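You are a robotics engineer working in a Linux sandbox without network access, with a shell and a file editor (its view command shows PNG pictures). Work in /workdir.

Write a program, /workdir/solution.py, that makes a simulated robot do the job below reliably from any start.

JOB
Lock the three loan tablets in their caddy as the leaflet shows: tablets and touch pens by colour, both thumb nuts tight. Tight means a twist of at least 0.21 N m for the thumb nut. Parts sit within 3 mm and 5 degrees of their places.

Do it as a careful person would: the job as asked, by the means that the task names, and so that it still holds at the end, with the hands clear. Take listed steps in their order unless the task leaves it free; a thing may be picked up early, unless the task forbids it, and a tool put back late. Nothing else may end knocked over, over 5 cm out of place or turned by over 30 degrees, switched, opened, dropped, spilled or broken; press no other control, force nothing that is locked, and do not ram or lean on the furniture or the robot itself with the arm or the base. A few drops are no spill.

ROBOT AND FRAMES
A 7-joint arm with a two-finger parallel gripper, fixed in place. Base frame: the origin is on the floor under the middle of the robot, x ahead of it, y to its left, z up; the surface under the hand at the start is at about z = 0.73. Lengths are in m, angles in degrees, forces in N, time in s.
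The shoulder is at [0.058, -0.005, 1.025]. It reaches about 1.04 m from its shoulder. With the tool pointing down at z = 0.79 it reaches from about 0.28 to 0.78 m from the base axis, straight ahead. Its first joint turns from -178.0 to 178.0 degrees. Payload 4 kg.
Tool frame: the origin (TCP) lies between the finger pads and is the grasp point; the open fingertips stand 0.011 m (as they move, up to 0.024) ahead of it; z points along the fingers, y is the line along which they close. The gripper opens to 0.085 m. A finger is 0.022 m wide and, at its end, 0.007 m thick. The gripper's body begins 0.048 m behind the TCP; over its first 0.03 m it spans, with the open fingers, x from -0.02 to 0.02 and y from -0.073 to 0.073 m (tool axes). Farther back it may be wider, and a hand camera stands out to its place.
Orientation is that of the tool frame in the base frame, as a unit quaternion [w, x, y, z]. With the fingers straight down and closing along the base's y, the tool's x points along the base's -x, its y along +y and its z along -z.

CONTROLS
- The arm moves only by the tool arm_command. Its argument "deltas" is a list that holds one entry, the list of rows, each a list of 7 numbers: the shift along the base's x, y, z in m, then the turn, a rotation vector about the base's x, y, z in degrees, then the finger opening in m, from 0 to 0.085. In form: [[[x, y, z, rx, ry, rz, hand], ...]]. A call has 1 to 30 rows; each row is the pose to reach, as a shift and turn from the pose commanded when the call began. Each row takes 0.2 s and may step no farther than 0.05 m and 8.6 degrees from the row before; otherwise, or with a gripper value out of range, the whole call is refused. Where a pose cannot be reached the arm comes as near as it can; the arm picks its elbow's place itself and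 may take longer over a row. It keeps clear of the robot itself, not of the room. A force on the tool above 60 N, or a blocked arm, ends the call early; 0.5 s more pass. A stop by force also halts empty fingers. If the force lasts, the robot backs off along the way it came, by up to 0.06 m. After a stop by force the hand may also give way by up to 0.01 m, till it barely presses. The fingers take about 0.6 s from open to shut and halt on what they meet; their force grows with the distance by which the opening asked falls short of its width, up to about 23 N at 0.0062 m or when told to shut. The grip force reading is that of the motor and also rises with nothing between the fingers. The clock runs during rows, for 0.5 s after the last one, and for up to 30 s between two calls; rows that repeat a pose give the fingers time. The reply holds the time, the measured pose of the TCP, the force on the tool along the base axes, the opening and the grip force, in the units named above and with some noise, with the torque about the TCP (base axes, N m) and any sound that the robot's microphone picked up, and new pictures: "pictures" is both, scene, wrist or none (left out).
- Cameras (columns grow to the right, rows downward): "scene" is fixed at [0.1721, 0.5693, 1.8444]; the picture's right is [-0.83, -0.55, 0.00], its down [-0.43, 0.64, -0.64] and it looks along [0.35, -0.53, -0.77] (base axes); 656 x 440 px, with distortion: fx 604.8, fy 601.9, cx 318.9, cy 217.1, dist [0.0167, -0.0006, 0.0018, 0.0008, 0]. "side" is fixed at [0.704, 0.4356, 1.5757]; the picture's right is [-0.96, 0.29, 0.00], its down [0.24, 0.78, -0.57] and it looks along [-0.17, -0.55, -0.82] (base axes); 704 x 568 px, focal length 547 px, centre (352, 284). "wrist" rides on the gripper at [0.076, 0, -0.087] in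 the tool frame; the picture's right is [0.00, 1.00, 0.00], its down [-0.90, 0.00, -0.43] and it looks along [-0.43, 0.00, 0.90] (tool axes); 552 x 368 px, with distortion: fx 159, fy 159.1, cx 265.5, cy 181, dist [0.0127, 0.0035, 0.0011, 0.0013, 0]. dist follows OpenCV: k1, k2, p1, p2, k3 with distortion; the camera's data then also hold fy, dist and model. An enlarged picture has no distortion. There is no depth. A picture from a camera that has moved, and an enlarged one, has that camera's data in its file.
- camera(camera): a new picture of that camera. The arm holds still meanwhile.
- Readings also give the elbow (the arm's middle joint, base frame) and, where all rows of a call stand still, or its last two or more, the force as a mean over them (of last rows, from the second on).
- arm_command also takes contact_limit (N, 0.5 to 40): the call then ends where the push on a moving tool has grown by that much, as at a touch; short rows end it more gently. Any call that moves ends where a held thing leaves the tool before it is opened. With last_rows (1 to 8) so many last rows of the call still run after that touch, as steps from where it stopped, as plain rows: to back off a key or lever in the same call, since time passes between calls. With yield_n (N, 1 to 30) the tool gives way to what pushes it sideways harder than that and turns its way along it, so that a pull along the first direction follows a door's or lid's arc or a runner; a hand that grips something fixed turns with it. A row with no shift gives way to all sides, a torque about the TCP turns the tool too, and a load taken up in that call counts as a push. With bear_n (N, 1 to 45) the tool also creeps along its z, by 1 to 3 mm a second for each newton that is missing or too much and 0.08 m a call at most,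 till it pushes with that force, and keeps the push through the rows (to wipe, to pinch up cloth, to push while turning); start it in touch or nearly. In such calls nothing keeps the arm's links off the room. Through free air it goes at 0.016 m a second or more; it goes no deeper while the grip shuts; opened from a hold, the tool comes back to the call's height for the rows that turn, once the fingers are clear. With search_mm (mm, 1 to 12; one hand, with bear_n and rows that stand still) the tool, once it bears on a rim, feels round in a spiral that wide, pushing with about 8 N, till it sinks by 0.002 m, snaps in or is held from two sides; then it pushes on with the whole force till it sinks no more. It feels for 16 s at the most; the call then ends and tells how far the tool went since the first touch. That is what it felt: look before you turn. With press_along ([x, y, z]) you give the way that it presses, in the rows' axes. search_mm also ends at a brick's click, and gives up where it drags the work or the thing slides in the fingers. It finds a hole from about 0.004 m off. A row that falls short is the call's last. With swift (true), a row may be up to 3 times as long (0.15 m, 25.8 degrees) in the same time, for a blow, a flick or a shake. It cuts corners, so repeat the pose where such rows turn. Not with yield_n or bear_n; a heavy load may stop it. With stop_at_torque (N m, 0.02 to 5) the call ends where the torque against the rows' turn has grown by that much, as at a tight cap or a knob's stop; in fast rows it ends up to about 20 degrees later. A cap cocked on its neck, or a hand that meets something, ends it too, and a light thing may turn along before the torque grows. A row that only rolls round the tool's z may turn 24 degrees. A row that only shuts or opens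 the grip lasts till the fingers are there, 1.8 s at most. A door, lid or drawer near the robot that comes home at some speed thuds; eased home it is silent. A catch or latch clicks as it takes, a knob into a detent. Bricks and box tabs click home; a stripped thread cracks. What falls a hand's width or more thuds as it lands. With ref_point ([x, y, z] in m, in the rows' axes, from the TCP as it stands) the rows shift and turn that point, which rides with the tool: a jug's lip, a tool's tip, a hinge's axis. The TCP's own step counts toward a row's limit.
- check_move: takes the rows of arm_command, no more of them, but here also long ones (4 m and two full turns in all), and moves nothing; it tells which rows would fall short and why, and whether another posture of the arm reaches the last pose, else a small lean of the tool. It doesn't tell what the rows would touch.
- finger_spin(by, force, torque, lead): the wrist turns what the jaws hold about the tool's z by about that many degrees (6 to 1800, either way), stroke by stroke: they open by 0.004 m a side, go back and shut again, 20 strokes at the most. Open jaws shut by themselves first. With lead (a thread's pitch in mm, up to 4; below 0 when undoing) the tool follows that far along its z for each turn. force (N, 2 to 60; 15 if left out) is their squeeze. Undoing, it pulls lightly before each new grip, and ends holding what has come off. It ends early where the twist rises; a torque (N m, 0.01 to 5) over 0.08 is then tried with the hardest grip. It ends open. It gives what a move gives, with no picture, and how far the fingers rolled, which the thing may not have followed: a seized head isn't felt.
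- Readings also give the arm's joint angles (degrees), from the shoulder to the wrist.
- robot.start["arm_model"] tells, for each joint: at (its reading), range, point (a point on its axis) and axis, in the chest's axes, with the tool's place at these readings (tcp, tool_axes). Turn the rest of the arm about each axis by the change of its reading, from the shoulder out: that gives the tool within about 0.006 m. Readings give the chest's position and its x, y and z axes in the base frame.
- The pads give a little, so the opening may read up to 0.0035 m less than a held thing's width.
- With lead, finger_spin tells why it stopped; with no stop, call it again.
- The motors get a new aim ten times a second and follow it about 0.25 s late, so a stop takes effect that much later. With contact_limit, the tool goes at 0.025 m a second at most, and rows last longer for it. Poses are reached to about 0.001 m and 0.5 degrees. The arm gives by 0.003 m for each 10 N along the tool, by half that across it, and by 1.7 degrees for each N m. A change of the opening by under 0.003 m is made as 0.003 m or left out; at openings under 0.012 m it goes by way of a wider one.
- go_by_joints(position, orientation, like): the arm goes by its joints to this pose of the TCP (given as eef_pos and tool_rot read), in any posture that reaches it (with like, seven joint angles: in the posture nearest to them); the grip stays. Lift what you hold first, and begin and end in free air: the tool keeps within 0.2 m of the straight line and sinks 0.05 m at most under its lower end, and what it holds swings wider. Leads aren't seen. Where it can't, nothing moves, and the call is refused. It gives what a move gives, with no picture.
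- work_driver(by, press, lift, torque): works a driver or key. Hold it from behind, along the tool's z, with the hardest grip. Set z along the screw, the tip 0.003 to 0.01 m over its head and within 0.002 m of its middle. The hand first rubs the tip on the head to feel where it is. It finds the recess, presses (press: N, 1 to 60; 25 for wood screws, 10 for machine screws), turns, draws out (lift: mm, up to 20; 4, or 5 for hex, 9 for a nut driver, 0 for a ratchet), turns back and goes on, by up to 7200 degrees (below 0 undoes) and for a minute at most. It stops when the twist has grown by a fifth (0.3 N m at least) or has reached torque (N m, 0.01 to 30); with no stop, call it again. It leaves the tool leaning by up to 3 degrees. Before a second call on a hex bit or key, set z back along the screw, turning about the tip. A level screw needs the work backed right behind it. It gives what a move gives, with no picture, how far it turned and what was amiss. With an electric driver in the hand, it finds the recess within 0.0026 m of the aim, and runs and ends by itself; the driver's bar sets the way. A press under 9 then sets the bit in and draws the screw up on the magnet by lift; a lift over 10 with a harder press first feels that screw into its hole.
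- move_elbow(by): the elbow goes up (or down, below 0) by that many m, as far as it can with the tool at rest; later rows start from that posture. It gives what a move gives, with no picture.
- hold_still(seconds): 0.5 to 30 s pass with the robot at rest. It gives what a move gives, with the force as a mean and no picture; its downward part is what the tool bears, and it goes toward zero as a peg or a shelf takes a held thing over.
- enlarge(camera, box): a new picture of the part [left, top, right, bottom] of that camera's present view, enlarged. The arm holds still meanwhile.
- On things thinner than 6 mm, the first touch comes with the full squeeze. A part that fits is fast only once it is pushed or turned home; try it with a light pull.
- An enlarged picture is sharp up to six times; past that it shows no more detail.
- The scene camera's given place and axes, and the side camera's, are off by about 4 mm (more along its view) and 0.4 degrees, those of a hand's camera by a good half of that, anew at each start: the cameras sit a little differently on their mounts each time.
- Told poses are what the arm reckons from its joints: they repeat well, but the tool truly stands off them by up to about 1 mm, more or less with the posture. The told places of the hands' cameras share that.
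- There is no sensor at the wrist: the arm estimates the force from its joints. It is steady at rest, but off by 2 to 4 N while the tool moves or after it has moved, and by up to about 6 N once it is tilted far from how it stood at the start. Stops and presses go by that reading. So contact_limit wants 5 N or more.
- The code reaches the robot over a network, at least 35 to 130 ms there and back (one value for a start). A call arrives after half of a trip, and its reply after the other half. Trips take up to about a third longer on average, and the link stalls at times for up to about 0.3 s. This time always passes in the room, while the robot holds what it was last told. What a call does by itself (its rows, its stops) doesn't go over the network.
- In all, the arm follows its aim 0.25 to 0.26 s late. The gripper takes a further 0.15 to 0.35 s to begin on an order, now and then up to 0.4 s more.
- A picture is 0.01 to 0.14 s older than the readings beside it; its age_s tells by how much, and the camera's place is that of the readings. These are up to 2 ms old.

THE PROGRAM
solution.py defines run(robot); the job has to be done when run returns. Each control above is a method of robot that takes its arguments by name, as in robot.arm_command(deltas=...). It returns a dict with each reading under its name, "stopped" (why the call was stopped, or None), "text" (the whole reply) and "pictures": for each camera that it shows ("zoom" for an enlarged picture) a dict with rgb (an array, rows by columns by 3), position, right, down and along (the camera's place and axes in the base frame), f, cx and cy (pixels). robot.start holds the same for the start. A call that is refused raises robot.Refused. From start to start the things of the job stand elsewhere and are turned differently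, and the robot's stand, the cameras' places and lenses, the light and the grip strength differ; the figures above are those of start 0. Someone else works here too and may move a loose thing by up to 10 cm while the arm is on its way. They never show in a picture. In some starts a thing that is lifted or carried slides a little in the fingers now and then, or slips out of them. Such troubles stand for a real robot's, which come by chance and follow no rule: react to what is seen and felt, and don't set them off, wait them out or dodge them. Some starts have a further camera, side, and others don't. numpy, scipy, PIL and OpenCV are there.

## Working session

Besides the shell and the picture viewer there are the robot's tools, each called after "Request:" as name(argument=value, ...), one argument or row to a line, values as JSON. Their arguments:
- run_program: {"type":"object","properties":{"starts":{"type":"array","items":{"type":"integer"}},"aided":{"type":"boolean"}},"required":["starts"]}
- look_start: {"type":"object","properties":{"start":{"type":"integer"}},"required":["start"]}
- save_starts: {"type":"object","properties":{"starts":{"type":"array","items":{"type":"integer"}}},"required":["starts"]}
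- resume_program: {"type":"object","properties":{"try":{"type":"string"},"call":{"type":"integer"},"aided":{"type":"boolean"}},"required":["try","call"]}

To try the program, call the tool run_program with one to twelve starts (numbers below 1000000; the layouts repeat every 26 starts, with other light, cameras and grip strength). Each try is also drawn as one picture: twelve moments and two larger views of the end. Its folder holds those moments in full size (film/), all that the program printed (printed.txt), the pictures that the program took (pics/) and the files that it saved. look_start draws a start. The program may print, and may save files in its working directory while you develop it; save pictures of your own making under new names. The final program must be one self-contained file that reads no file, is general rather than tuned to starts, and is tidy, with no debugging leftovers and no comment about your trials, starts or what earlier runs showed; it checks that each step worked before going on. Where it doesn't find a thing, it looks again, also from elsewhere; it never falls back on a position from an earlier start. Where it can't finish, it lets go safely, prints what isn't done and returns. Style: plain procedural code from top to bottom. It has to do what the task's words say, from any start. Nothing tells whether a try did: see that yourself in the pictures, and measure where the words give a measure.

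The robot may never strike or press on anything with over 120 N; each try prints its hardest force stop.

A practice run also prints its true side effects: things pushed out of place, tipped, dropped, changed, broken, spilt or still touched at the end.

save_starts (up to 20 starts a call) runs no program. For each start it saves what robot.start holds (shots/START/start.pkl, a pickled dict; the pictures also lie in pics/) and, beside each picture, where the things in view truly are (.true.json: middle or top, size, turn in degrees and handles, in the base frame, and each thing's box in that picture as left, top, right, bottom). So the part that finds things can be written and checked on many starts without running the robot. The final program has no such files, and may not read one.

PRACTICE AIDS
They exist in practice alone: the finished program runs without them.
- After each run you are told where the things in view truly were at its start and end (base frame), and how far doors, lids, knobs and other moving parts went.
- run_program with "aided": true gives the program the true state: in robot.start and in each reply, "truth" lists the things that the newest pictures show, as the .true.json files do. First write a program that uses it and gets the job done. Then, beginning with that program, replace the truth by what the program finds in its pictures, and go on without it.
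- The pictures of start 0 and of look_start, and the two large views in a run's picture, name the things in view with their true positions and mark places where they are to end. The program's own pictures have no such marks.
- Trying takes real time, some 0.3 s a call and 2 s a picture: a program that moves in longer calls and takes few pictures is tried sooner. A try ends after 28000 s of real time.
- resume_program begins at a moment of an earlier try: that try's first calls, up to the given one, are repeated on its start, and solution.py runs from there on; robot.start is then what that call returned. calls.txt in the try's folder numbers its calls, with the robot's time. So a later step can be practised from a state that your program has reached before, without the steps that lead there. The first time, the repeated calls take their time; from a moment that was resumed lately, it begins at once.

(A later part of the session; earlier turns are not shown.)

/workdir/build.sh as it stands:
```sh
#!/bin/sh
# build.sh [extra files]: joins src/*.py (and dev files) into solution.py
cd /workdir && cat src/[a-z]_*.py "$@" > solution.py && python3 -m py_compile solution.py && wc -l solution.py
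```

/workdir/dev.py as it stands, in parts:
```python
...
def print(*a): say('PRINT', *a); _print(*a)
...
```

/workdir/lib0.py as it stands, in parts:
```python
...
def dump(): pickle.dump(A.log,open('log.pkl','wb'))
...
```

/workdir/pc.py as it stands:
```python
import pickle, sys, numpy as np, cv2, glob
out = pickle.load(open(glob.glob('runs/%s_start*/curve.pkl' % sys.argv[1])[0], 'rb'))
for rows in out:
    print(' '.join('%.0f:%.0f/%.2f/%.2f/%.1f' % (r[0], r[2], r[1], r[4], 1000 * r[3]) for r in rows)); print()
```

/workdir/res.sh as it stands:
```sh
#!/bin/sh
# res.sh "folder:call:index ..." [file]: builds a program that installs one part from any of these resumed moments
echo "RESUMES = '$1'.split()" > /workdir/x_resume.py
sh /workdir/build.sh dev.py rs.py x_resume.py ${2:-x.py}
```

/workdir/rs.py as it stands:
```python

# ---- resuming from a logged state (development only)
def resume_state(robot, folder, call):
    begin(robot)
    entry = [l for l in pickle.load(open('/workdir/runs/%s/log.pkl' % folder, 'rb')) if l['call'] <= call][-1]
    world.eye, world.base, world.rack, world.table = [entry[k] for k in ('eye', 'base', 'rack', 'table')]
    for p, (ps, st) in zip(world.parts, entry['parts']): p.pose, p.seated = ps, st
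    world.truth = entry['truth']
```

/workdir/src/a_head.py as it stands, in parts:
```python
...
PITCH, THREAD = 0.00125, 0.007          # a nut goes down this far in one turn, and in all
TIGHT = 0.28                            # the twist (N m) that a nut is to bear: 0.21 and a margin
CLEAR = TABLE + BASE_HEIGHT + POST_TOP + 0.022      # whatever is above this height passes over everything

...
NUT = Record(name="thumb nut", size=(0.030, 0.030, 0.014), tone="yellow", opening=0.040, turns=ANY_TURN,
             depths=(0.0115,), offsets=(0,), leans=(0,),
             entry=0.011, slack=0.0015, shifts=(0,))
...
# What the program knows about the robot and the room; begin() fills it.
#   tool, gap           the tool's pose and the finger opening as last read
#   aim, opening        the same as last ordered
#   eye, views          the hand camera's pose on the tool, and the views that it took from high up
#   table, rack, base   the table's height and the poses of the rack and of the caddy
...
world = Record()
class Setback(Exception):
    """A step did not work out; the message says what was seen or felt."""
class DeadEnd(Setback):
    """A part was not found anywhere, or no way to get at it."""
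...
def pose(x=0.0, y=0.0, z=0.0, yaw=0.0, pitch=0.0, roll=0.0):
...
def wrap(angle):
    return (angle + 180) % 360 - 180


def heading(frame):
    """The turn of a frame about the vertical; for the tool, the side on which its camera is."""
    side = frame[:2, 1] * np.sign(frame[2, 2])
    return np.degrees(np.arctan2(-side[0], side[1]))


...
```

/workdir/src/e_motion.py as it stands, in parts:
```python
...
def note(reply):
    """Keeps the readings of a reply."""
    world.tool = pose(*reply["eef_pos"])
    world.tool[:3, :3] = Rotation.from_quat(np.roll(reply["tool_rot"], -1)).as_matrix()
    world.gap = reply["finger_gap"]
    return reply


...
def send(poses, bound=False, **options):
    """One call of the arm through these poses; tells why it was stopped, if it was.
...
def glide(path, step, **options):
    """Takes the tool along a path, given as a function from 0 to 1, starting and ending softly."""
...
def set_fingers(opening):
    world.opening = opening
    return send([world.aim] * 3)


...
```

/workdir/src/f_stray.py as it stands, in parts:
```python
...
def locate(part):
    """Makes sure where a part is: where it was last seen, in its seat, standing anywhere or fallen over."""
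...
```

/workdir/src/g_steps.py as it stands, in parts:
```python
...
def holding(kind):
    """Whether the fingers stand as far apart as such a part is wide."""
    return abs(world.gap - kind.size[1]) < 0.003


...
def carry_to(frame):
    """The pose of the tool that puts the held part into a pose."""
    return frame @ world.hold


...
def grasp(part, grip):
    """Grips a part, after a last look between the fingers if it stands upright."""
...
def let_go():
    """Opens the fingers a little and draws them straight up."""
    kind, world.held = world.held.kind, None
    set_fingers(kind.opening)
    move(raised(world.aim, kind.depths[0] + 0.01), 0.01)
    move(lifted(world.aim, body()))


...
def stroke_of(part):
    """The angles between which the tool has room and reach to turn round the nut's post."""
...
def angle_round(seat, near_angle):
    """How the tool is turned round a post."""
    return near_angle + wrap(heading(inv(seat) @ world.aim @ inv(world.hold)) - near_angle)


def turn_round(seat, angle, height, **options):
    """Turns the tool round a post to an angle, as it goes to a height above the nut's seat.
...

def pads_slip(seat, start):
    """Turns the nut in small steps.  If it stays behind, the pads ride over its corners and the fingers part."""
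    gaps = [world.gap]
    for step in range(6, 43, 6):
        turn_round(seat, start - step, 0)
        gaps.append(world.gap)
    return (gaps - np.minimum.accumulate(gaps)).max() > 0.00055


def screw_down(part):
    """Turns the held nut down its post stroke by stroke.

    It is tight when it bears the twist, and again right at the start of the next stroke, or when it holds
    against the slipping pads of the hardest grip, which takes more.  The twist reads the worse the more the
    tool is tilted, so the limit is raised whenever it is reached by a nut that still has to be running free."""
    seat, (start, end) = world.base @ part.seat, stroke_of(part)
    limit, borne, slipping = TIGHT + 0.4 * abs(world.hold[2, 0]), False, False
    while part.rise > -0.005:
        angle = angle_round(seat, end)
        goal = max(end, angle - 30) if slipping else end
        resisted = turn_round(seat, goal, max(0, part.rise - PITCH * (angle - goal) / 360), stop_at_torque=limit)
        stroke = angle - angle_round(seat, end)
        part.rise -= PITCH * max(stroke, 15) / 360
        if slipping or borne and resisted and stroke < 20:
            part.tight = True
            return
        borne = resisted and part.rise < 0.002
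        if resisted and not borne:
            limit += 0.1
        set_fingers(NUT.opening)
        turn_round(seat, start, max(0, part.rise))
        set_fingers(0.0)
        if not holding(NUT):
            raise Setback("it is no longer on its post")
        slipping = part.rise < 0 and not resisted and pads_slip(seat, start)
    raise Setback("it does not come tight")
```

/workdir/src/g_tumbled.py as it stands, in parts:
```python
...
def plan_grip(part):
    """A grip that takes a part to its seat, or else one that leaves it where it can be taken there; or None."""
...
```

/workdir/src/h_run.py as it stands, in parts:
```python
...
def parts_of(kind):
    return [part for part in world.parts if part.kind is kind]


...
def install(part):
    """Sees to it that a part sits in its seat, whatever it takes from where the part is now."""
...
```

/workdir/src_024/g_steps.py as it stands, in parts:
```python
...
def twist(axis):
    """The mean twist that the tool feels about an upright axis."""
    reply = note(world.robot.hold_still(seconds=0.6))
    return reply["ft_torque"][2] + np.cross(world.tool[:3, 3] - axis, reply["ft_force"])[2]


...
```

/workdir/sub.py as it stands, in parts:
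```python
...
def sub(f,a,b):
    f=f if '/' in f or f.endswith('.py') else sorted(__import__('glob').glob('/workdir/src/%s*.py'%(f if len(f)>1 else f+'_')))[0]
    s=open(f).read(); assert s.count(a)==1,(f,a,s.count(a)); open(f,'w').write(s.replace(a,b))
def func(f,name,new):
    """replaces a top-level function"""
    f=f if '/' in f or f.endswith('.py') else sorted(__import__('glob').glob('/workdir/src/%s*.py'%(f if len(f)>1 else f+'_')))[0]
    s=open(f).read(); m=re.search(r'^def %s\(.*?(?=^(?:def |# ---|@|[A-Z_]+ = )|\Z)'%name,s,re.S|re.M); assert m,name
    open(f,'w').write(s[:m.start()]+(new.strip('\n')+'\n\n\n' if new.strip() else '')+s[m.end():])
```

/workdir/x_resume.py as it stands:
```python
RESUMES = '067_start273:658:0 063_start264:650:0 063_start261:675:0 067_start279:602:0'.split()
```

```bash
cd /workdir && python3 pc.py 082
```

```text
-5:36/0.05/0.18/29.2 -10:31/0.11/0.12/29.2 -15:26/0.12/0.22/29.2 -20:22/0.12/0.39/29.2 -22:20/0.16/0.54/29.2 -24:18/0.18/0.34/29.2 -26:16/0.22/0.49/29.2 -28:14/0.21/0.34/28.8 -30:13/0.26/0.55/28.8 -32:11/0.24/0.29/28.8 -34:10/0.20/0.44/28.8 -36:8/0.36/0.69/29.2 -38:7/0.45/0.84/29.2 -40:5/0.35/0.63/29.2 -42:4/0.37/0.92/29.2 -44:2/0.41/0.86/29.2 -46:1/0.45/1.08/29.2 -48:0/0.57/1.02/29.6 -50:0/0.44/0.65/29.6 -52:-1/0.53/0.63/29.6 -54:-1/0.36/0.62/29.6 -56:-1/0.36/0.51/30.0 -58:-1/0.20/0.65/30.0 -60:-2/0.17/0.42/30.0 -62:-2/0.19/0.33/30.0 -64:-2/0.08/0.37/30.0 -66:-2/0.10/0.40/29.6 -68:-2/0.01/0.32/29.6 -70:-2/0.02/0.26/29.6 -72:-2/0.04/0.30/29.2 -74:-2/0.27/0.46/29.2 -76:-2/0.39/0.63/29.2 -78:-2/0.51/0.91/29.2 -80:-3/0.70/0.96/29.2 -82:-3/0.65/0.67/29.6 -84:-3/0.49/0.84/29.6 -86:-3/0.55/0.77/29.6 -88:-4/0.48/0.71/30.0 -90:-4/0.47/0.63/30.0 -92:-4/0.37/0.57/30.0 -94:-4/0.40/0.61/30.0 -96:-4/0.34/0.29/30.0 -98:-4/0.24/0.44/29.6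 -100:-4/0.21/0.24/29.6 -102:-4/0.02/0.13/29.6 -104:-4/0.12/0.15/29.2 -106:-4/0.10/0.26/29.2 -108:-4/0.44/0.62/28.8 -110:-5/0.60/0.84/29.2 -112:-5/0.75/0.95/29.2 -114:-5/0.56/0.56/29.6 -116:-6/0.44/0.50/29.6 -118:-6/0.52/0.68/29.6 -120:-6/0.47/0.66/30.0 -122:-6/0.32/0.81/30.0 -124:-6/0.40/0.59/30.0 -126:-6/0.35/0.59/30.0 -128:-6/0.17/0.23/30.0 -130:-6/0.13/0.33/29.6 -132:-6/0.12/0.28/29.6

-5:38/0.01/0.24/28.8 -10:33/0.04/0.13/28.8 -15:28/0.08/0.10/28.8 -20:23/0.12/0.19/28.8 -22:21/0.11/-0.10/28.8 -24:19/0.11/0.27/28.8 -26:17/0.20/0.30/28.8 -28:15/0.17/0.14/28.8 -30:13/0.23/0.39/28.8 -32:11/0.27/0.42/28.8 -34:9/0.24/0.42/28.8 -36:7/0.27/0.32/28.8 -38:6/0.27/0.37/28.8 -40:4/0.32/0.42/28.8 -42:2/0.31/0.48/29.2 -44:1/0.38/0.73/29.2 -46:-1/0.36/0.58/29.2 -48:-3/0.41/0.58/29.2 -50:-4/0.56/0.68/29.2 -52:-5/0.43/0.94/29.2 -54:-6/0.61/0.98/29.2 -56:-7/0.35/0.55/29.6 -58:-7/0.54/0.85/29.6 -60:-7/0.38/0.78/29.6 -62:-7/0.34/0.64/30.0 -64:-7/0.35/0.61/30.0 -66:-8/0.31/0.58/30.0 -68:-8/0.37/0.47/30.0 -70:-8/0.27/0.36/30.0 -72:-8/0.08/0.35/29.6 -74:-8/0.14/0.24/29.6 -76:-8/0.06/0.04/29.6 -78:-8/0.12/0.19/29.2 -80:-8/0.28/0.46/29.2 -82:-8/0.45/0.50/29.2 -84:-8/0.39/0.76/29.2 -86:-9/0.51/1.04/29.2 -88:-9/0.57/0.85/29.6 -90:-9/0.52/0.90/29.6 -92:-9/0.30/0.83/29.6 -94:-10/0.29/0.54/30.0 -96:-10/0.31/0.71/30.0 -98:-10/0.30/0.65/30.0 -100:-10/0.13/0.70/30.0 -102:-10/0.22/0.29/30.0 -104:-10/0.15/0.45/29.6 -106:-10/0.06/0.38/29.6 -108:-10/-0.09/-0.04/29.6 -110:-10/0.03/0.11/29.2 -112:-10/0.26/0.60/29.2 -114:-10/0.28/0.64/28.8 -116:-10/0.45/0.89/29.2 -118:-11/0.72/1.14/29.2 -120:-11/0.53/0.91/29.6 -122:-11/0.63/1.05/29.6 -124:-12/0.55/0.80/29.6 -126:-12/0.36/0.55/30.0 -128:-12/0.42/0.63/30.0 -130:-12/0.34/0.74/30.0 -132:-12/0.27/0.56/30.0
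```

```bash
cd /workdir && cat > x_slow.py <<'EOF'

def _run(robot):
    def when(spec):
        folder, call, _ = spec.split(':')
        return float(open('/workdir/runs/%s/calls.txt' % folder).read().split('\n')[int(call) - 1].split()[1])
    folder, call, index = min(RESUMES, key=lambda spec: abs(when(spec) - robot.start['clock'])).split(':')
    resume_state(robot, folder, int(call))
    for part, rate in zip(parts_of(NUT), RATES):
        part.rise = 0
        locate(part)
        grasp(part, plan_grip(part))
        seat = world.base @ part.seat
        start, end = stroke_of(part)
        def yaw():
            n = [t for t in robot.camera(camera='wrist')['truth'] if t['name'] == 'thumb nut' and norm(t['centre'] - seat[:3, 3]) < 0.03]
            return n[0]['yaw'] if n else np.nan
        y0 = yaw()
        got = []
        for stroke in range(3):
            set_fingers(NUT.opening); turn_round(seat, start, 0); set_fingers(0)
            a = start
            while a - 30 >= end:
                send([carry_to(seat @ pose(yaw=a - b)) for b in np.arange(rate, 30.01, rate)])
                a -= 30
                got.append('%.0f' % wrap(yaw() - y0))
            got.append('|')
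        print('nut', world.grip.choice, 'force', world.reply['finger_force'], 'rate', rate, ' '.join(got))
        let_go()
RATES = (1, 3)
EOF
sh res.sh "067_start273:658:0 063_start264:650:0 063_start261:675:0 067_start279:602:0 075_start296:614:0" x_slow.py
```

```text
2295 solution.py
```

Request:
resume_program(
  try="067_start273",
  call=658,
  aided=true,
)

```text
start 273: the program ran to its end; ended at 2035 s after 109 calls; force stops 0; side effects: none; picture: runs/083_start273/film.png
truly, at the start (base frame, m): caddy base middle [0.656, -0.109, 0.815], turned -91.0 degrees; loan tablet middle [0.655, 0.183, 0.803], turned -90.0 degrees; loan tablet middle [0.655, 0.215, 0.803], turned -90.0 degrees; loan tablet middle [0.655, 0.248, 0.803], turned -90.0 degrees; divider middle [0.655, 0.28, 0.776], turned -90.0 degrees; divider middle [0.655, 0.307, 0.776], turned -90.0 degrees; divider middle [0.655, 0.334, 0.776], turned -90.0 degrees; divider middle [0.655, 0.361, 0.776], turned -90.0 degrees; touch pen middle [0.68, 0.42, 0.789], turned -90.0 degrees; touch pen middle [0.72, 0.42, 0.789], turned -90.0 degrees; touch pen middle [0.76, 0.42, 0.789], turned -90.0 degrees; lock bar middle [0.703, 0.034, 0.736], turned 2.0 degrees; spacer sleeve middle [0.605, 0.416, 0.748], turned 63.0 degrees; spacer sleeve middle [0.614, 0.127, 0.748], turned -135.0 degrees; thumb nut middle [0.529, 0.126, 0.737], turned 39.0 degrees; thumb nut middle [0.536, 0.068, 0.737], turned -92.0 degrees
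truly, at the end (base frame, m): caddy base middle [0.657, -0.109, 0.815], turned -91.0 degrees; loan tablet middle [0.67, -0.109, 0.805], turned -91.0 degrees; loan tablet middle [0.671, -0.15, 0.805], turned -91.0 degrees; loan tablet middle [0.672, -0.069, 0.805], turned -91.0 degrees; divider middle [0.671, -0.089, 0.778], turned -91.0 degrees; divider middle [0.671, -0.13, 0.778], turned -91.0 degrees; divider middle [0.671, -0.049, 0.778], turned -91.0 degrees; divider middle [0.67, -0.169, 0.778], turned -91.0 degrees; touch pen middle [0.542, -0.147, 0.791], turned -123.0 degrees; touch pen middle [0.543, -0.067, 0.791], turned -121.0 degrees; touch pen middle [0.543, -0.107, 0.791], turned -108.0 degrees; lock bar middle [0.671, -0.11, 0.882], turned -91.0 degrees; spacer sleeve middle [0.669, -0.197, 0.858], turned 9.0 degrees; spacer sleeve middle [0.673, -0.021, 0.858], turned -159.0 degrees; thumb nut middle [0.672, -0.022, 0.895], turned 27.0 degrees; thumb nut middle [0.67, -0.197, 0.895], turned -120.0 degrees
nut (0, 0.0115, 0, 0) force 21.4 rate 1 -1 -1 -2 -2 -3 | -4 -4 -4 -5 -5 | -5 -6 -6 -6 -7 |
nut (0, 0.0115, 0, 0) force 20.9 rate 3 0 0 0 0 -1 | -1 -1 -1 -2 -2 | -2 -2 -2 -3 -3 |
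```

Request:
resume_program(
  try="075_start296",
  call=614,
  aided=true,
)

```text
start 296: the program ran to its end; ended at 1870 s after 101 calls; force stops 0; side effects: none; picture: runs/084_start296/film.png
truly, at the start (base frame, m): caddy base middle [0.68, 0.25, 0.815], turned -66.0 degrees; loan tablet middle [0.511, 0.486, 0.803], turned -45.0 degrees; loan tablet middle [0.488, 0.509, 0.803], turned -45.0 degrees; loan tablet middle [0.465, 0.532, 0.803], turned -45.0 degrees; divider middle [0.442, 0.555, 0.776], turned -45.0 degrees; divider middle [0.423, 0.574, 0.776], turned -45.0 degrees; divider middle [0.404, 0.593, 0.776], turned -45.0 degrees; divider middle [0.385, 0.612, 0.776], turned -45.0 degrees; touch pen middle [0.361, 0.672, 0.789], turned -45.0 degrees; touch pen middle [0.389, 0.7, 0.789], turned -45.0 degrees; touch pen middle [0.417, 0.728, 0.789], turned -45.0 degrees; lock bar middle [0.585, 0.416, 0.736], turned 47.0 degrees; spacer sleeve middle [0.356, 0.399, 0.748], turned -151.0 degrees; spacer sleeve middle [0.328, 0.446, 0.748], turned 137.0 degrees; thumb nut middle [0.39, 0.244, 0.737], turned 142.0 degrees; thumb nut middle [0.514, 0.426, 0.737], turned 55.0 degrees
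truly, at the end (base frame, m): caddy base middle [0.681, 0.25, 0.815], turned -66.0 degrees; loan tablet middle [0.693, 0.256, 0.805], turned -66.0 degrees; loan tablet middle [0.71, 0.219, 0.805], turned -66.0 degrees; loan tablet middle [0.677, 0.292, 0.805], turned -66.0 degrees; divider middle [0.685, 0.274, 0.778], turned -66.0 degrees; divider middle [0.701, 0.238, 0.778], turned -66.0 degrees; divider middle [0.668, 0.31, 0.778], turned -66.0 degrees; divider middle [0.718, 0.201, 0.778], turned -66.0 degrees; touch pen middle [0.594, 0.167, 0.791], turned -81.0 degrees; touch pen middle [0.56, 0.24, 0.791], turned -81.0 degrees; touch pen middle [0.576, 0.203, 0.791], turned -65.0 degrees; lock bar middle [0.693, 0.257, 0.882], turned -66.0 degrees; spacer sleeve middle [0.729, 0.176, 0.858], turned 162.0 degrees; spacer sleeve middle [0.657, 0.337, 0.858], turned 100.0 degrees; thumb nut middle [0.657, 0.336, 0.895], turned 128.0 degrees; thumb nut middle [0.73, 0.176, 0.895], turned 85.0 degrees
nut (8, 0.0115, 0, 0) force 44.6 rate 1 -6 -7 -9 -10 | -11 -12 -13 -13 | -14 -15 -16 -16 |
nut (0, 0.0115, 0, 0) force 44.9 rate 3 -4 -4 -5 -5 -6 | -6 -7 -7 -8 -8 | -9 -9 -10 -10 -11 |
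```

```bash
cd /workdir; for d in 063_start261 074_start287 067_start282 075_start304 075_start301 074_start293; do echo "== $d"; awk '/INSTALL thumb/{n=0; printf "\n-- "} /  grip/{g=$3} /  stroke/{printf "tilt %s stroke %s %s: ", g, $3, $4} /turned to/{n++; if ($6<0.05) {m=$0; sub(/.*\] 0\.0/,"",m); split($0,a,"] "); split(a[2],b," "); printf "%s%s/%.1f ", $4, ($7=="FIRED"?"F":""), 1000*b[1]}} /SLIP/{printf "[%s] ", $3} END{print ""}' runs/$d/dev.txt | cut -c1-700; done; cat src/h_run.py
```

```text
== 063_start261

-- tilt (32, stroke [360, 280]: 280/30.1 354/29.5 348/29.5 342/29.5 336/29.5 330/29.5 324/29.5 318/29.5 [False] 280/29.5 354/29.2 348/29.2 342/29.2 336/29.2 330/29.2 324/29.2 318/29.5 [False] 280/30.1 354/28.8 348/29.5 342/30.1 336/30.1 330/29.5 324/28.8 318/29.5 [True] 280/30.1 
-- tilt (8, stroke [25, -80]: -76F/30.1 -74F/29.2 19F/28.8 
== 074_start287

-- tilt (32, stroke [360, 280]: 280/29.3 354/30.0 348/30.0 342/30.0 336/30.0 330/30.0 324/30.0 318/30.0 [False] 280/30.0 354/29.6 348/29.6 342/29.6 336/29.6 330/29.3 324/29.3 318/28.9 [False] 280/28.9 354/30.0 348/29.6 342/29.3 336/29.3 330/29.6 324/30.0 318/29.6 [True] 288/29.6 
-- tilt (8, stroke [25, -80]: -80/30.0 19/28.9 13/28.9 7/28.9 1/28.9 -5/28.9 -11/28.9 -17/28.9 [False] -79F/28.9 6F/29.3 
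== 067_start282

-- tilt (24, stroke [355, 275]: 275/30.0 349/28.9 343/28.9 337/28.9 331/28.9 325/28.9 319/28.9 313/28.9 [False] 275/28.9 349/29.6 343/29.6 337/29.6 331/29.6 325/29.6 319/29.6 313/29.6 [False] 275/29.3 349/30.0 343/30.0 337/30.0 331/30.0 325/30.0 319/29.6 313/29.3 [False] 275/29.6 349/29.3 343/29.3 337/29.3 331/29.3 325/29.3 319/29.3 313/29.3 [False] 275/29.6 349/29.3 343/29.6 337/30.0 331/30.0 325/29.6 319/29.3 313/29.3 [True] 283/30.0 
-- tilt (0, stroke [80, -80]: -80/29.6 74/30.0 68/30.0 62/30.0 56/30.0 50/30.0 44/30.0 38/30.0 [False] -35F/28.9 -71F/29.3 47F/29.3 77F/29.3 
== 075_start304

-- tilt (16, stroke [10, -80]: -80/28.9 4/28.9 -2/28.9 -8/28.9 -14/28.9 -20/28.9 -26/28.9 -32/28.9 [False] -80/28.9 4/28.9 -2/28.9 -8/29.2 -14/29.2 -20/29.6 -26/30.0 -32/29.6 [True] -44F/29.2 
-- tilt (0, stroke [80, -80]: -80/29.6 74/30.0 68/30.0 62/30.0 56/30.0 50/30.0 44/30.0 38/30.0 [False] -24F/29.6 71F/29.2 
== 075_start301

-- tilt (16, stroke [380, 265]: 265/29.7 374/29.1 368/29.1 362/29.1 356/29.1 350/29.1 344/29.1 338/29.1 [False] 265/29.1 374/29.1 368/29.1 362/29.1 356/29.1 350/29.1 344/29.1 338/29.7 [True] 308/29.7 
-- tilt (0, stroke [80, -80]: -80/30.0 74/29.1 68/29.1 62/29.1 56/29.1 50/29.1 44/29.1 38/29.1 [False] -46F/29.1 77F/28.8 
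== 074_start293

-- tilt (16, stroke [5, -80]: -80/30.0 -1/30.0 -7/30.0 -13/30.0 -19/30.0 -25/30.0 -31/30.0 -37/30.0 [False] -80/30.0 -1/29.6 -7/29.6 -13/29.6 -19/29.6 -25/29.6 -31/29.6 -37/29.6 [False] -67F/28.8 -13F/29.2 
-- tilt (0, stroke [80, -80]: -80/29.6 74/30.0 68/30.0 62/30.0 56/30.0 50/30.0 44/30.0 38/30.0 [False] -80/29.6 74/29.2 68/29.2 62/29.2 56/29.2 50/29.2 44/29.2 38/29.6 [False] -80/29.2 74/28.8 68/29.6 62/29.6 56/30.0 50/29.6 44/28.8 38/29.2 [True] 8/29.2 
# ------------------------------------------------------------------------------------------ the job

def parts_of(kind):
    return [part for part in world.parts if part.kind is kind]


def name_of(part):
    return f"{part.colour} {part.kind.name}" if part.colour else part.kind.name


def is_done(part):
    """Whether a part sits upright in its seat, as it was last seen, and tight if it is a nut."""
    if not part.seated or part.kind is NUT:
        return part.tight
    return norm((part.pose - world.base @ part.seat)[:2, 3]) < 0.0045


def recover(part):
    """Gets the hand free and clear after a setback.  A plate or pen that is still held stays in the hand."""
    for height in (0.05, 0.0):      # the second round sees whether the part has stayed in the rising hand
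        send([world.aim] * 3)
        if world.held is not None and (part.seated or not holding(part.kind)):
            world.held, part.fell = None, world.tool @ inv(world.hold) @ pose(yaw=-world.grip.start)
        if world.held is None and world.opening < part.kind.opening:
            set_fingers(part.kind.opening)
        with suppress(Setback):
            move(raised(world.aim, np.clip(headroom(world.aim), 0, height)), 0.005)
            move(lifted(world.aim, body()), 0.02)
    if world.held is not None and part.kind in LOOSE:
        put_back(part)
    if world.held is None:
        straighten_arm()


def locate_neighbours(part):
    """Finds the other loose parts that are not known yet, so that the hand can keep clear of them."""
    for other in world.parts:
        if other.kind in LOOSE and other.pose is None and other is not part:
            with suppress(Setback):
                locate(other)


def fit_in(part):
    """Takes a part, unless it is in the hand already, and puts it into its seat.

    A part that cannot be taken there as it lies is only tipped, carried into the open or slid clear."""
    if world.held is None:
        grip = plan_grip(part)
        if grip is None and part.seated:
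            raise DeadEnd("there is no room or reach to grip it")
        if grip is None:
            return make_room(part)
        if part.kind in PLATES and grip.seat is None:
            scoop(part, grip)
        else:
            grasp(part, grip)
            if not part.seated:
                lift(part)
            elif part.kind is not NUT:
                lower(seat_of(part), 0.002)
    if world.grip.seat is None:
        part.pose = world.grip.stand
        return put_back(part)
    if not part.seated:
        insert(part)
    if part.kind is NUT:
        screw_down(part)
    let_go()


def install(part):
    """Sees to it that a part sits in its seat, whatever it takes from where the part is now."""
    trouble, dead_ends = None, 0
    for tries_left in range(13, -1, -1):
        try:
            if trouble is not None:
                recover(part)
            trouble = None
            if world.held is None:
                if part.kind in LOOSE and not part.seated:
                    locate_neighbours(part)
                locate(part)
                if is_done(part):
                    return
                if not upright(part.pose):
                    locate_neighbours(part)
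            if tries_left:
                fit_in(part)
        except (Setback, world.robot.Refused) as setback:
            trouble, dead_ends = setback, dead_ends + isinstance(setback, DeadEnd)
            print(f"{name_of(part)}: {setback}")
            if dead_ends == 2:
                break
    raise Setback(f"{name_of(part)}: {trouble or 'it does not stay in its place'}")


def list_parts():
    """The parts in the leaflet's order.

    Each has its seat in the caddy's frame, its last seen pose, a slot in the rack to go back to (home) and its
    pose as it last left the fingers outside the caddy (fell).  A nut's rise is how far it has yet to go down."""
    bar_height = POST_SHOULDER + SLEEVE.size[2]
    seats = [(DIVIDER, None, pose(0, row, -SLOT_DEPTH)) for row in DIVIDER_ROWS]
    seats += [(TABLET, colour, pose(0, row, -SLOT_DEPTH)) for colour, row in COLOUR_ROWS.items()]
    seats += [(PEN, colour, pose(PEN_HOLES, row, -SLOT_DEPTH)) for colour, row in COLOUR_ROWS.items()]
    seats += [(SLEEVE, None, pose(0, row, POST_SHOULDER)) for row in POST_ROWS]
    seats += [(BAR, None, pose(z=bar_height, yaw=90))]
    seats += [(NUT, None, pose(0, row, bar_height + BAR.size[2])) for row in POST_ROWS]
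    return [Record(kind=kind, colour=colour, seat=seat, pose=None, home=None, fell=None,
                   seated=False, tight=False, rise=THREAD * (kind is NUT)) for kind, colour, seat in seats]


def begin(robot):
    """Sets out with nothing known but the robot's readings and its hand camera's data."""
    picture = robot.camera(camera="wrist")["pictures"]["wrist"]
    note(robot.start)
    world.robot, world.aim, world.opening = robot, world.tool, WIDE
    world.camera_bias = (told_camera(picture) @ inv(CAMERA_MOUNT) - world.tool)[:3, 3]
    world.lens, world.picture_size = lens_of(picture), np.shape(picture["rgb"])[1::-1]
    world.eye, world.table, world.views, world.tried = CAMERA_MOUNT, TABLE, [], []
    world.rack = world.base = world.held = world.hold = world.grip = None
    world.parts = list_parts()


def prepare():
    """Finds the base and the rack and how the hand camera sits."""
    for attempt in range(3):
        try:
            straighten_arm()
            find_base()
            calibrate()
            return find_rack()
        except (Setback, world.robot.Refused) as setback:
            if attempt == 2:
                raise
            print(f"Looking again, as {setback}")


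def stand_down():
    """Puts down what is still in the hand and takes the hand out of the way."""
    with suppress(Setback, world.robot.Refused):
        if world.held is not None:
            recover(world.held)
        if world.held is not None:
            put_back(world.held)
    with suppress(Setback, world.robot.Refused):
        if world.held is not None:
            let_go()
        straighten_arm()


def run(robot):
    begin(robot)
    slotted = parts_of(DIVIDER) + parts_of(TABLET) + parts_of(PEN)
    try:
        prepare()
        # The tablets are checked again before the bar goes over them, and the pens at the very end.
        for part in slotted + parts_of(TABLET) + world.parts[len(slotted):] + parts_of(PEN):
            install(part)
        print("Done: the tablets are locked in their caddy.")
    except (Setback, robot.Refused) as setback:
        stand_down()
        print(f"Stopped at {setback}.")
        print("Not done:", ", ".join(name_of(part) for part in world.parts if not is_done(part)))
```

```bash
cd /workdir && cp -r src src_1715 && cat > ed2.py <<'EOF'
from sub import *
func('g_', 'turn_round', '''def turn_round(seat, angle, height):
    """Turns the tool round a post to an angle, as it goes to a height above the nut's seat."""
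    start = np.array([(world.aim - carry_to(seat))[2, 3], angle_round(seat, angle)])

    def path(share):
        rise, turn = start + share * ([height, angle] - start)
        return carry_to(seat @ pose(z=rise, yaw=turn))

    stopped = glide(path, 0.03)
    if stopped:
        raise Setback(f"the hand was stopped as it turned ({stopped})")
    if norm((world.tool @ inv(world.hold) - seat)[:2, 3]) > 0.004:
        raise Setback("the post is no longer where it was")
''')
func('g_', 'pads_slip', '''def pads_slip(seat, start):
    """Turns the nut in small steps.  If it stays behind, the pads ride over its corners and the fingers part."""
    gaps = [world.gap]
    for step in range(4, 45, 4):
        turn_round(seat, start - step, 0)
        gaps.append(world.gap)
    return (gaps - np.minimum.accumulate(gaps)).max() > 0.00055
''')
func('g_', 'screw_down', '''def screw_down(part):
    """Turns the held nut down its post, stroke by stroke, until it holds against the slipping pads.

    That is a surer sign than the arm's reading of the twist.  Each slow slip draws the nut a little
    tighter, so a weak grip makes more of them."""
    seat, (start, end) = world.base @ part.seat, stroke_of(part)
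    slips, slipping = 0, False
    while slips < 2 + max(0, FIRM_GRIP - world.force) / 2:
        if not slipping:
            part.rise -= PITCH * (angle_round(seat, end) - end) / 360
            turn_round(seat, end, max(0, part.rise))
        if part.rise < -THREAD:
            raise DeadEnd("it does not come tight")
        set_fingers(NUT.opening)
        turn_round(seat, start, max(0, part.rise))
        set_fingers(0.0)
        if not holding(NUT):
            raise Setback("it is no longer on its post")
        slipping = part.rise < 0 and pads_slip(seat, start)
        slips += slipping
    part.tight = True
''')
sub('a_head', 'TIGHT = 0.28                            # the twist (N m) that a nut is to bear: 0.21 and a margin\n',
    'FIRM_GRIP = 30.0                        # pads that squeeze with this force (N) slip round a nut only at 0.3 N m\n')
sub('a_head', '#   tool, gap           the tool\'s pose and the finger opening as last read\n#   aim, opening        the same as last ordered\n',
    '#   tool, gap, force    the tool\'s pose, the finger opening and the grip force as last read\n#   aim, opening        the pose and the opening as last ordered\n')
sub('e_motion', '    world.gap = reply["finger_gap"]\n', '    world.gap, world.force = reply["finger_gap"], reply["finger_force"]\n')
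EOF
python3 ed2.py; grep -n "TIGHT\|note(\|\.rise" src/*.py; sed -n '/^def turn_round/,$p' src/g_steps.py
```

```text
src/e_motion.py:54:def note(reply):
src/e_motion.py:79:    reply = note(world.robot.arm_command(deltas=[np.array(rows).tolist()], **options))
src/e_motion.py:169:            note(world.robot.go_by_joints(position=target[:3, 3].tolist(), orientation=orientation.tolist(),
src/f_find.py:250:    seat = raised(world.base @ part.seat, max(0, part.rise))
src/g_steps.py:282:    part.rise = np.clip(height_over(seat_of(part)), 0, THREAD) if part.kind is NUT else 0
src/g_steps.py:352:            part.rise -= PITCH * (angle_round(seat, end) - end) / 360
src/g_steps.py:353:            turn_round(seat, end, max(0, part.rise))
src/g_steps.py:354:        if part.rise < -THREAD:
src/g_steps.py:357:        turn_round(seat, start, max(0, part.rise))
src/g_steps.py:361:        slipping = part.rise < 0 and pads_slip(seat, start)
src/h_run.py:116:    note(robot.start)
def turn_round(seat, angle, height):
    """Turns the tool round a post to an angle, as it goes to a height above the nut's seat."""
    start = np.array([(world.aim - carry_to(seat))[2, 3], angle_round(seat, angle)])

    def path(share):
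        rise, turn = start + share * ([height, angle] - start)
        return carry_to(seat @ pose(z=rise, yaw=turn))

    stopped = glide(path, 0.03)
    if stopped:
        raise Setback(f"the hand was stopped as it turned ({stopped})")
    if norm((world.tool @ inv(world.hold) - seat)[:2, 3]) > 0.004:
        raise Setback("the post is no longer where it was")


def pads_slip(seat, start):
    """Turns the nut in small steps.  If it stays behind, the pads ride over its corners and the fingers part."""
    gaps = [world.gap]
    for step in range(4, 45, 4):
        turn_round(seat, start - step, 0)
        gaps.append(world.gap)
    return (gaps - np.minimum.accumulate(gaps)).max() > 0.00055


def screw_down(part):
    """Turns the held nut down its post, stroke by stroke, until it holds against the slipping pads.

    That is a surer sign than the arm's reading of the twist.  Each slow slip draws the nut a little
    tighter, so a weak grip makes more of them."""
    seat, (start, end) = world.base @ part.seat, stroke_of(part)
    slips, slipping = 0, False
    while slips < 2 + max(0, FIRM_GRIP - world.force) / 2:
        if not slipping:
            part.rise -= PITCH * (angle_round(seat, end) - end) / 360
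            turn_round(seat, end, max(0, part.rise))
        if part.rise < -THREAD:
            raise DeadEnd("it does not come tight")
        set_fingers(NUT.opening)
        turn_round(seat, start, max(0, part.rise))
        set_fingers(0.0)
        if not holding(NUT):
            raise Setback("it is no longer on its post")
        slipping = part.rise < 0 and pads_slip(seat, start)
        slips += slipping
    part.tight = True
```

```bash
cd /workdir && grep "INSTALL thumb" runs/063_start261/dev.txt runs/067_start273/dev.txt runs/075_start296/dev.txt; cat x.py; cat > x_both.py <<'EOF'

def _run(robot):
    def when(spec):
        folder, call, _ = spec.split(':')
        return float(open('/workdir/runs/%s/calls.txt' % folder).read().split('\n')[int(call) - 1].split()[1])
    folder, call, index = min(RESUMES, key=lambda spec: abs(when(spec) - robot.start['clock'])).split(':')
    resume_state(robot, folder, int(call))
    out = []
    for part in parts_of(NUT):
        install(part)
        grasp(part, plan_grip(part))
        seat = world.base @ part.seat
        start, end = stroke_of(part)
        def yaw():
            n = [t for t in robot.camera(camera='wrist')['truth'] if t['name'] == 'thumb nut' and norm(t['centre'] - seat[:3, 3]) < 0.03]
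            return n[0]['yaw'] if n else np.nan
        y0 = yaw()
        set_fingers(NUT.opening); turn_round(seat, start - 60, 0); set_fingers(0)
        turn_round(seat, start, 0.0002)
        back = wrap(yaw() - y0)
        print('nut', world.grip.choice, 'force', world.force, 'backed off', back)
        set_fingers(NUT.opening); set_fingers(0)
        rows, a = [], start
        while a > end + 2 and len(rows) < 36:
            a -= 2
            turn_round(seat, a, 0)
            r = world.reply
            lag = wrap(heading(world.tool) - heading(world.aim))
            rows.append((a - start, r['ft_torque'][2], wrap(yaw() - y0) if len(rows) % 2 else np.nan, r['finger_gap'], lag))
        out.append(rows)
        let_go()
    pickle.dump(out, open('curve.pkl', 'wb'))
EOF
```

```text
runs/063_start261/dev.txt:1000.8 INSTALL thumb nut None [  0. -88.] call 401
runs/063_start261/dev.txt:1435.4 INSTALL thumb nut None [ 0. 88.] call 558
runs/067_start273/dev.txt:1000.1 INSTALL thumb nut None [  0. -88.] call 411
runs/067_start273/dev.txt:1393.2 INSTALL thumb nut None [ 0. 88.] call 535
runs/075_start296/dev.txt: 898.5 INSTALL thumb nut None [  0. -88.] call 363
runs/075_start296/dev.txt:1273.7 INSTALL thumb nut None [ 0. 88.] call 487
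def _run(robot):
    def when(spec):
        folder, call, _ = spec.split(':')
        return float(open('/workdir/runs/%s/calls.txt' % folder).read().split('\n')[int(call) - 1].split()[1])
    folder, call, index = min(RESUMES, key=lambda spec: abs(when(spec) - robot.start['clock'])).split(':'); call, index = int(call), int(index)
    resume_state(robot, folder, call)
    part = world.parts[index]
    if part.pose is None:
        part.pose = [l['parts'][index][0] for l in pickle.load(open('/workdir/runs/%s/log.pkl' % folder, 'rb')) if l['parts'][index][0] is not None and l['call'] <= call][-1]
    L = pickle.load(open('/workdir/runs/%s/log.pkl' % folder, 'rb'))
    part.home = [l['parts'][index][0] for l in L if l['parts'][index][0] is not None][0] if index > 3 else world.rack @ pose(0, RACK_DIVIDERS[0], RACK_FLOOR)
    part.fell = pose(*world.tool[:3, 3], heading(world.tool) + 180 * (part.home[:3, 0] @ direction(heading(world.tool)) < 0))
    install(part)
    print('installed', robot.n)
```

```bash
cd /workdir && sh res.sh "063_start261:401:13 067_start273:411:13 075_start296:363:13" x_both.py
```

```text
2289 solution.py
```

Request:
resume_program(
  try="063_start261",
  call=401,
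  aided=true,
)

```text
start 261: the program ran to its end; ended at 2199 s after 622 calls; force stops 0; side effects: none; picture: runs/085_start261/film.png
truly, at the start (base frame, m): caddy base middle [0.621, -0.505, 0.815], turned -97.0 degrees; loan tablet middle [0.605, -0.217, 0.803], turned -90.0 degrees; loan tablet middle [0.605, -0.185, 0.803], turned -90.0 degrees; loan tablet middle [0.605, -0.152, 0.803], turned -90.0 degrees; divider middle [0.605, -0.12, 0.776], turned -90.0 degrees; divider middle [0.605, -0.093, 0.776], turned -90.0 degrees; divider middle [0.605, -0.066, 0.776], turned -90.0 degrees; divider middle [0.605, -0.039, 0.776], turned -90.0 degrees; touch pen middle [0.63, 0.02, 0.789], turned -90.0 degrees; touch pen middle [0.67, 0.02, 0.789], turned -90.0 degrees; touch pen middle [0.71, 0.02, 0.789], turned -90.0 degrees; lock bar middle [0.6, -0.359, 0.736], turned 0.0 degrees; spacer sleeve middle [0.755, -0.121, 0.748], turned -16.0 degrees; spacer sleeve middle [0.397, -0.068, 0.748], turned 136.0 degrees; thumb nut middle [0.339, -0.388, 0.737], turned -131.0 degrees; thumb nut middle [0.519, -0.293, 0.737], turned -78.0 degrees
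truly, at the end (base frame, m): caddy base middle [0.621, -0.504, 0.815], turned -97.0 degrees; loan tablet middle [0.635, -0.506, 0.805], turned -97.0 degrees; loan tablet middle [0.629, -0.546, 0.805], turned -97.0 degrees; loan tablet middle [0.64, -0.466, 0.805], turned -97.0 degrees; divider middle [0.637, -0.486, 0.778], turned -97.0 degrees; divider middle [0.632, -0.526, 0.778], turned -97.0 degrees; divider middle [0.642, -0.446, 0.778], turned -97.0 degrees; divider middle [0.627, -0.565, 0.778], turned -97.0 degrees; touch pen middle [0.503, -0.53, 0.791], turned -97.0 degrees; touch pen middle [0.513, -0.45, 0.791], turned -122.0 degrees; touch pen middle [0.508, -0.491, 0.791], turned -97.0 degrees; lock bar middle [0.635, -0.506, 0.882], turned -97.0 degrees; spacer sleeve middle [0.646, -0.419, 0.858], turned -38.0 degrees; spacer sleeve middle [0.624, -0.594, 0.858], turned 13.0 degrees; thumb nut middle [0.646, -0.419, 0.895], turned -106.0 degrees; thumb nut middle [0.624, -0.593, 0.895], turned -157.0 degrees
nut (32, 0.0115, 0, 0) force 19.8 backed off 0.0
nut (8, 0.0115, 0, 0) force 20.2 backed off 0.0
```

```bash
cd /workdir; python3 pc.py 085; awk '/INSTALL thumb/{n=0; printf "\n-- "} /  stroke/{printf "stroke %s %s: ", $3, $4} /SLIP/{printf "[%s] ", $3} END{print ""}' runs/085_start261/dev.txt
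```

```text
-2:nan/0.12/0.28/30.1 -4:0/0.20/0.50/30.1 -6:nan/0.02/0.13/30.1 -8:0/0.10/0.24/30.1 -10:nan/-0.09/0.17/29.5 -12:0/0.12/0.05/29.5 -14:nan/0.12/0.03/29.5 -16:0/0.14/0.23/29.2 -18:nan/0.10/0.14/29.2 -20:0/0.31/0.15/29.2 -22:nan/0.30/0.30/29.2 -24:0/0.28/0.43/29.2 -26:nan/0.34/0.55/29.5 -28:-1/0.20/0.41/29.5 -30:nan/0.26/0.27/30.1 -32:-1/0.17/0.37/30.1 -34:nan/0.32/0.30/30.1 -36:-1/0.53/0.18/30.1 -38:nan/0.45/0.31/30.1 -40:-1/0.40/0.16/29.5 -42:nan/0.38/-0.12/29.5 -44:-1/0.16/0.24/29.5 -46:nan/0.21/0.13/29.2 -48:-1/0.17/0.04/29.2 -50:nan/0.43/0.43/28.8 -52:-1/0.23/0.27/29.2 -54:nan/0.34/0.34/29.2 -56:-1/0.23/0.37/29.5 -58:nan/0.35/0.30/29.5 -60:-1/0.27/0.61/29.5 -62:nan/0.00/0.12/30.1 -64:-1/0.05/0.30/30.1 -66:nan/-0.02/0.45/30.1 -68:-1/0.05/0.23/30.1 -70:nan/-0.01/0.36/30.1 -72:-1/0.10/0.35/29.5

-2:nan/0.17/0.28/30.1 -4:0/0.34/0.20/30.1 -6:nan/0.16/0.00/30.1 -8:0/0.08/0.04/29.5 -10:nan/0.09/-0.02/29.5 -12:0/-0.02/-0.09/29.5 -14:nan/0.08/0.19/29.2 -16:0/0.23/0.34/29.2 -18:nan/0.20/0.39/28.8 -20:0/0.48/0.55/29.2 -22:nan/0.53/0.48/29.2 -24:-1/0.36/0.40/29.5 -26:nan/0.27/0.33/29.5 -28:-1/0.24/0.26/30.1 -30:nan/0.34/0.40/30.1 -32:-1/0.35/-0.02/30.1 -34:nan/0.39/0.24/30.1 -36:-1/0.15/0.15/30.1 -38:nan/0.24/0.05/30.1 -40:-1/0.15/0.06/29.5 -42:nan/0.19/-0.15/29.5 -44:-1/0.24/0.06/29.2 -46:nan/0.21/-0.05/29.2 -48:-1/0.20/0.39/28.8 -50:nan/0.26/0.25/29.2 -52:-1/0.37/0.45/29.2 -54:nan/0.33/0.43/29.5 -56:-2/0.30/0.36/29.5 -58:nan/0.29/0.52/29.5 -60:-2/0.33/0.33/30.1 -62:nan/0.32/0.36/30.1 -64:-2/0.26/0.36/30.1 -66:nan/0.17/0.14/30.1 -68:-2/0.34/0.24/30.1 -70:nan/0.26/0.19/29.5 -72:-2/0.22/0.29/29.5


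-- stroke [360, 280]: [False] [False] [True] [True] [True] [True] [True] [True] [True] [True] stroke [365, 280]: 
-- stroke [25, -80]: [False] [True] [True] [True] [True] [True] [True] [True] stroke [25, -80]: 
```

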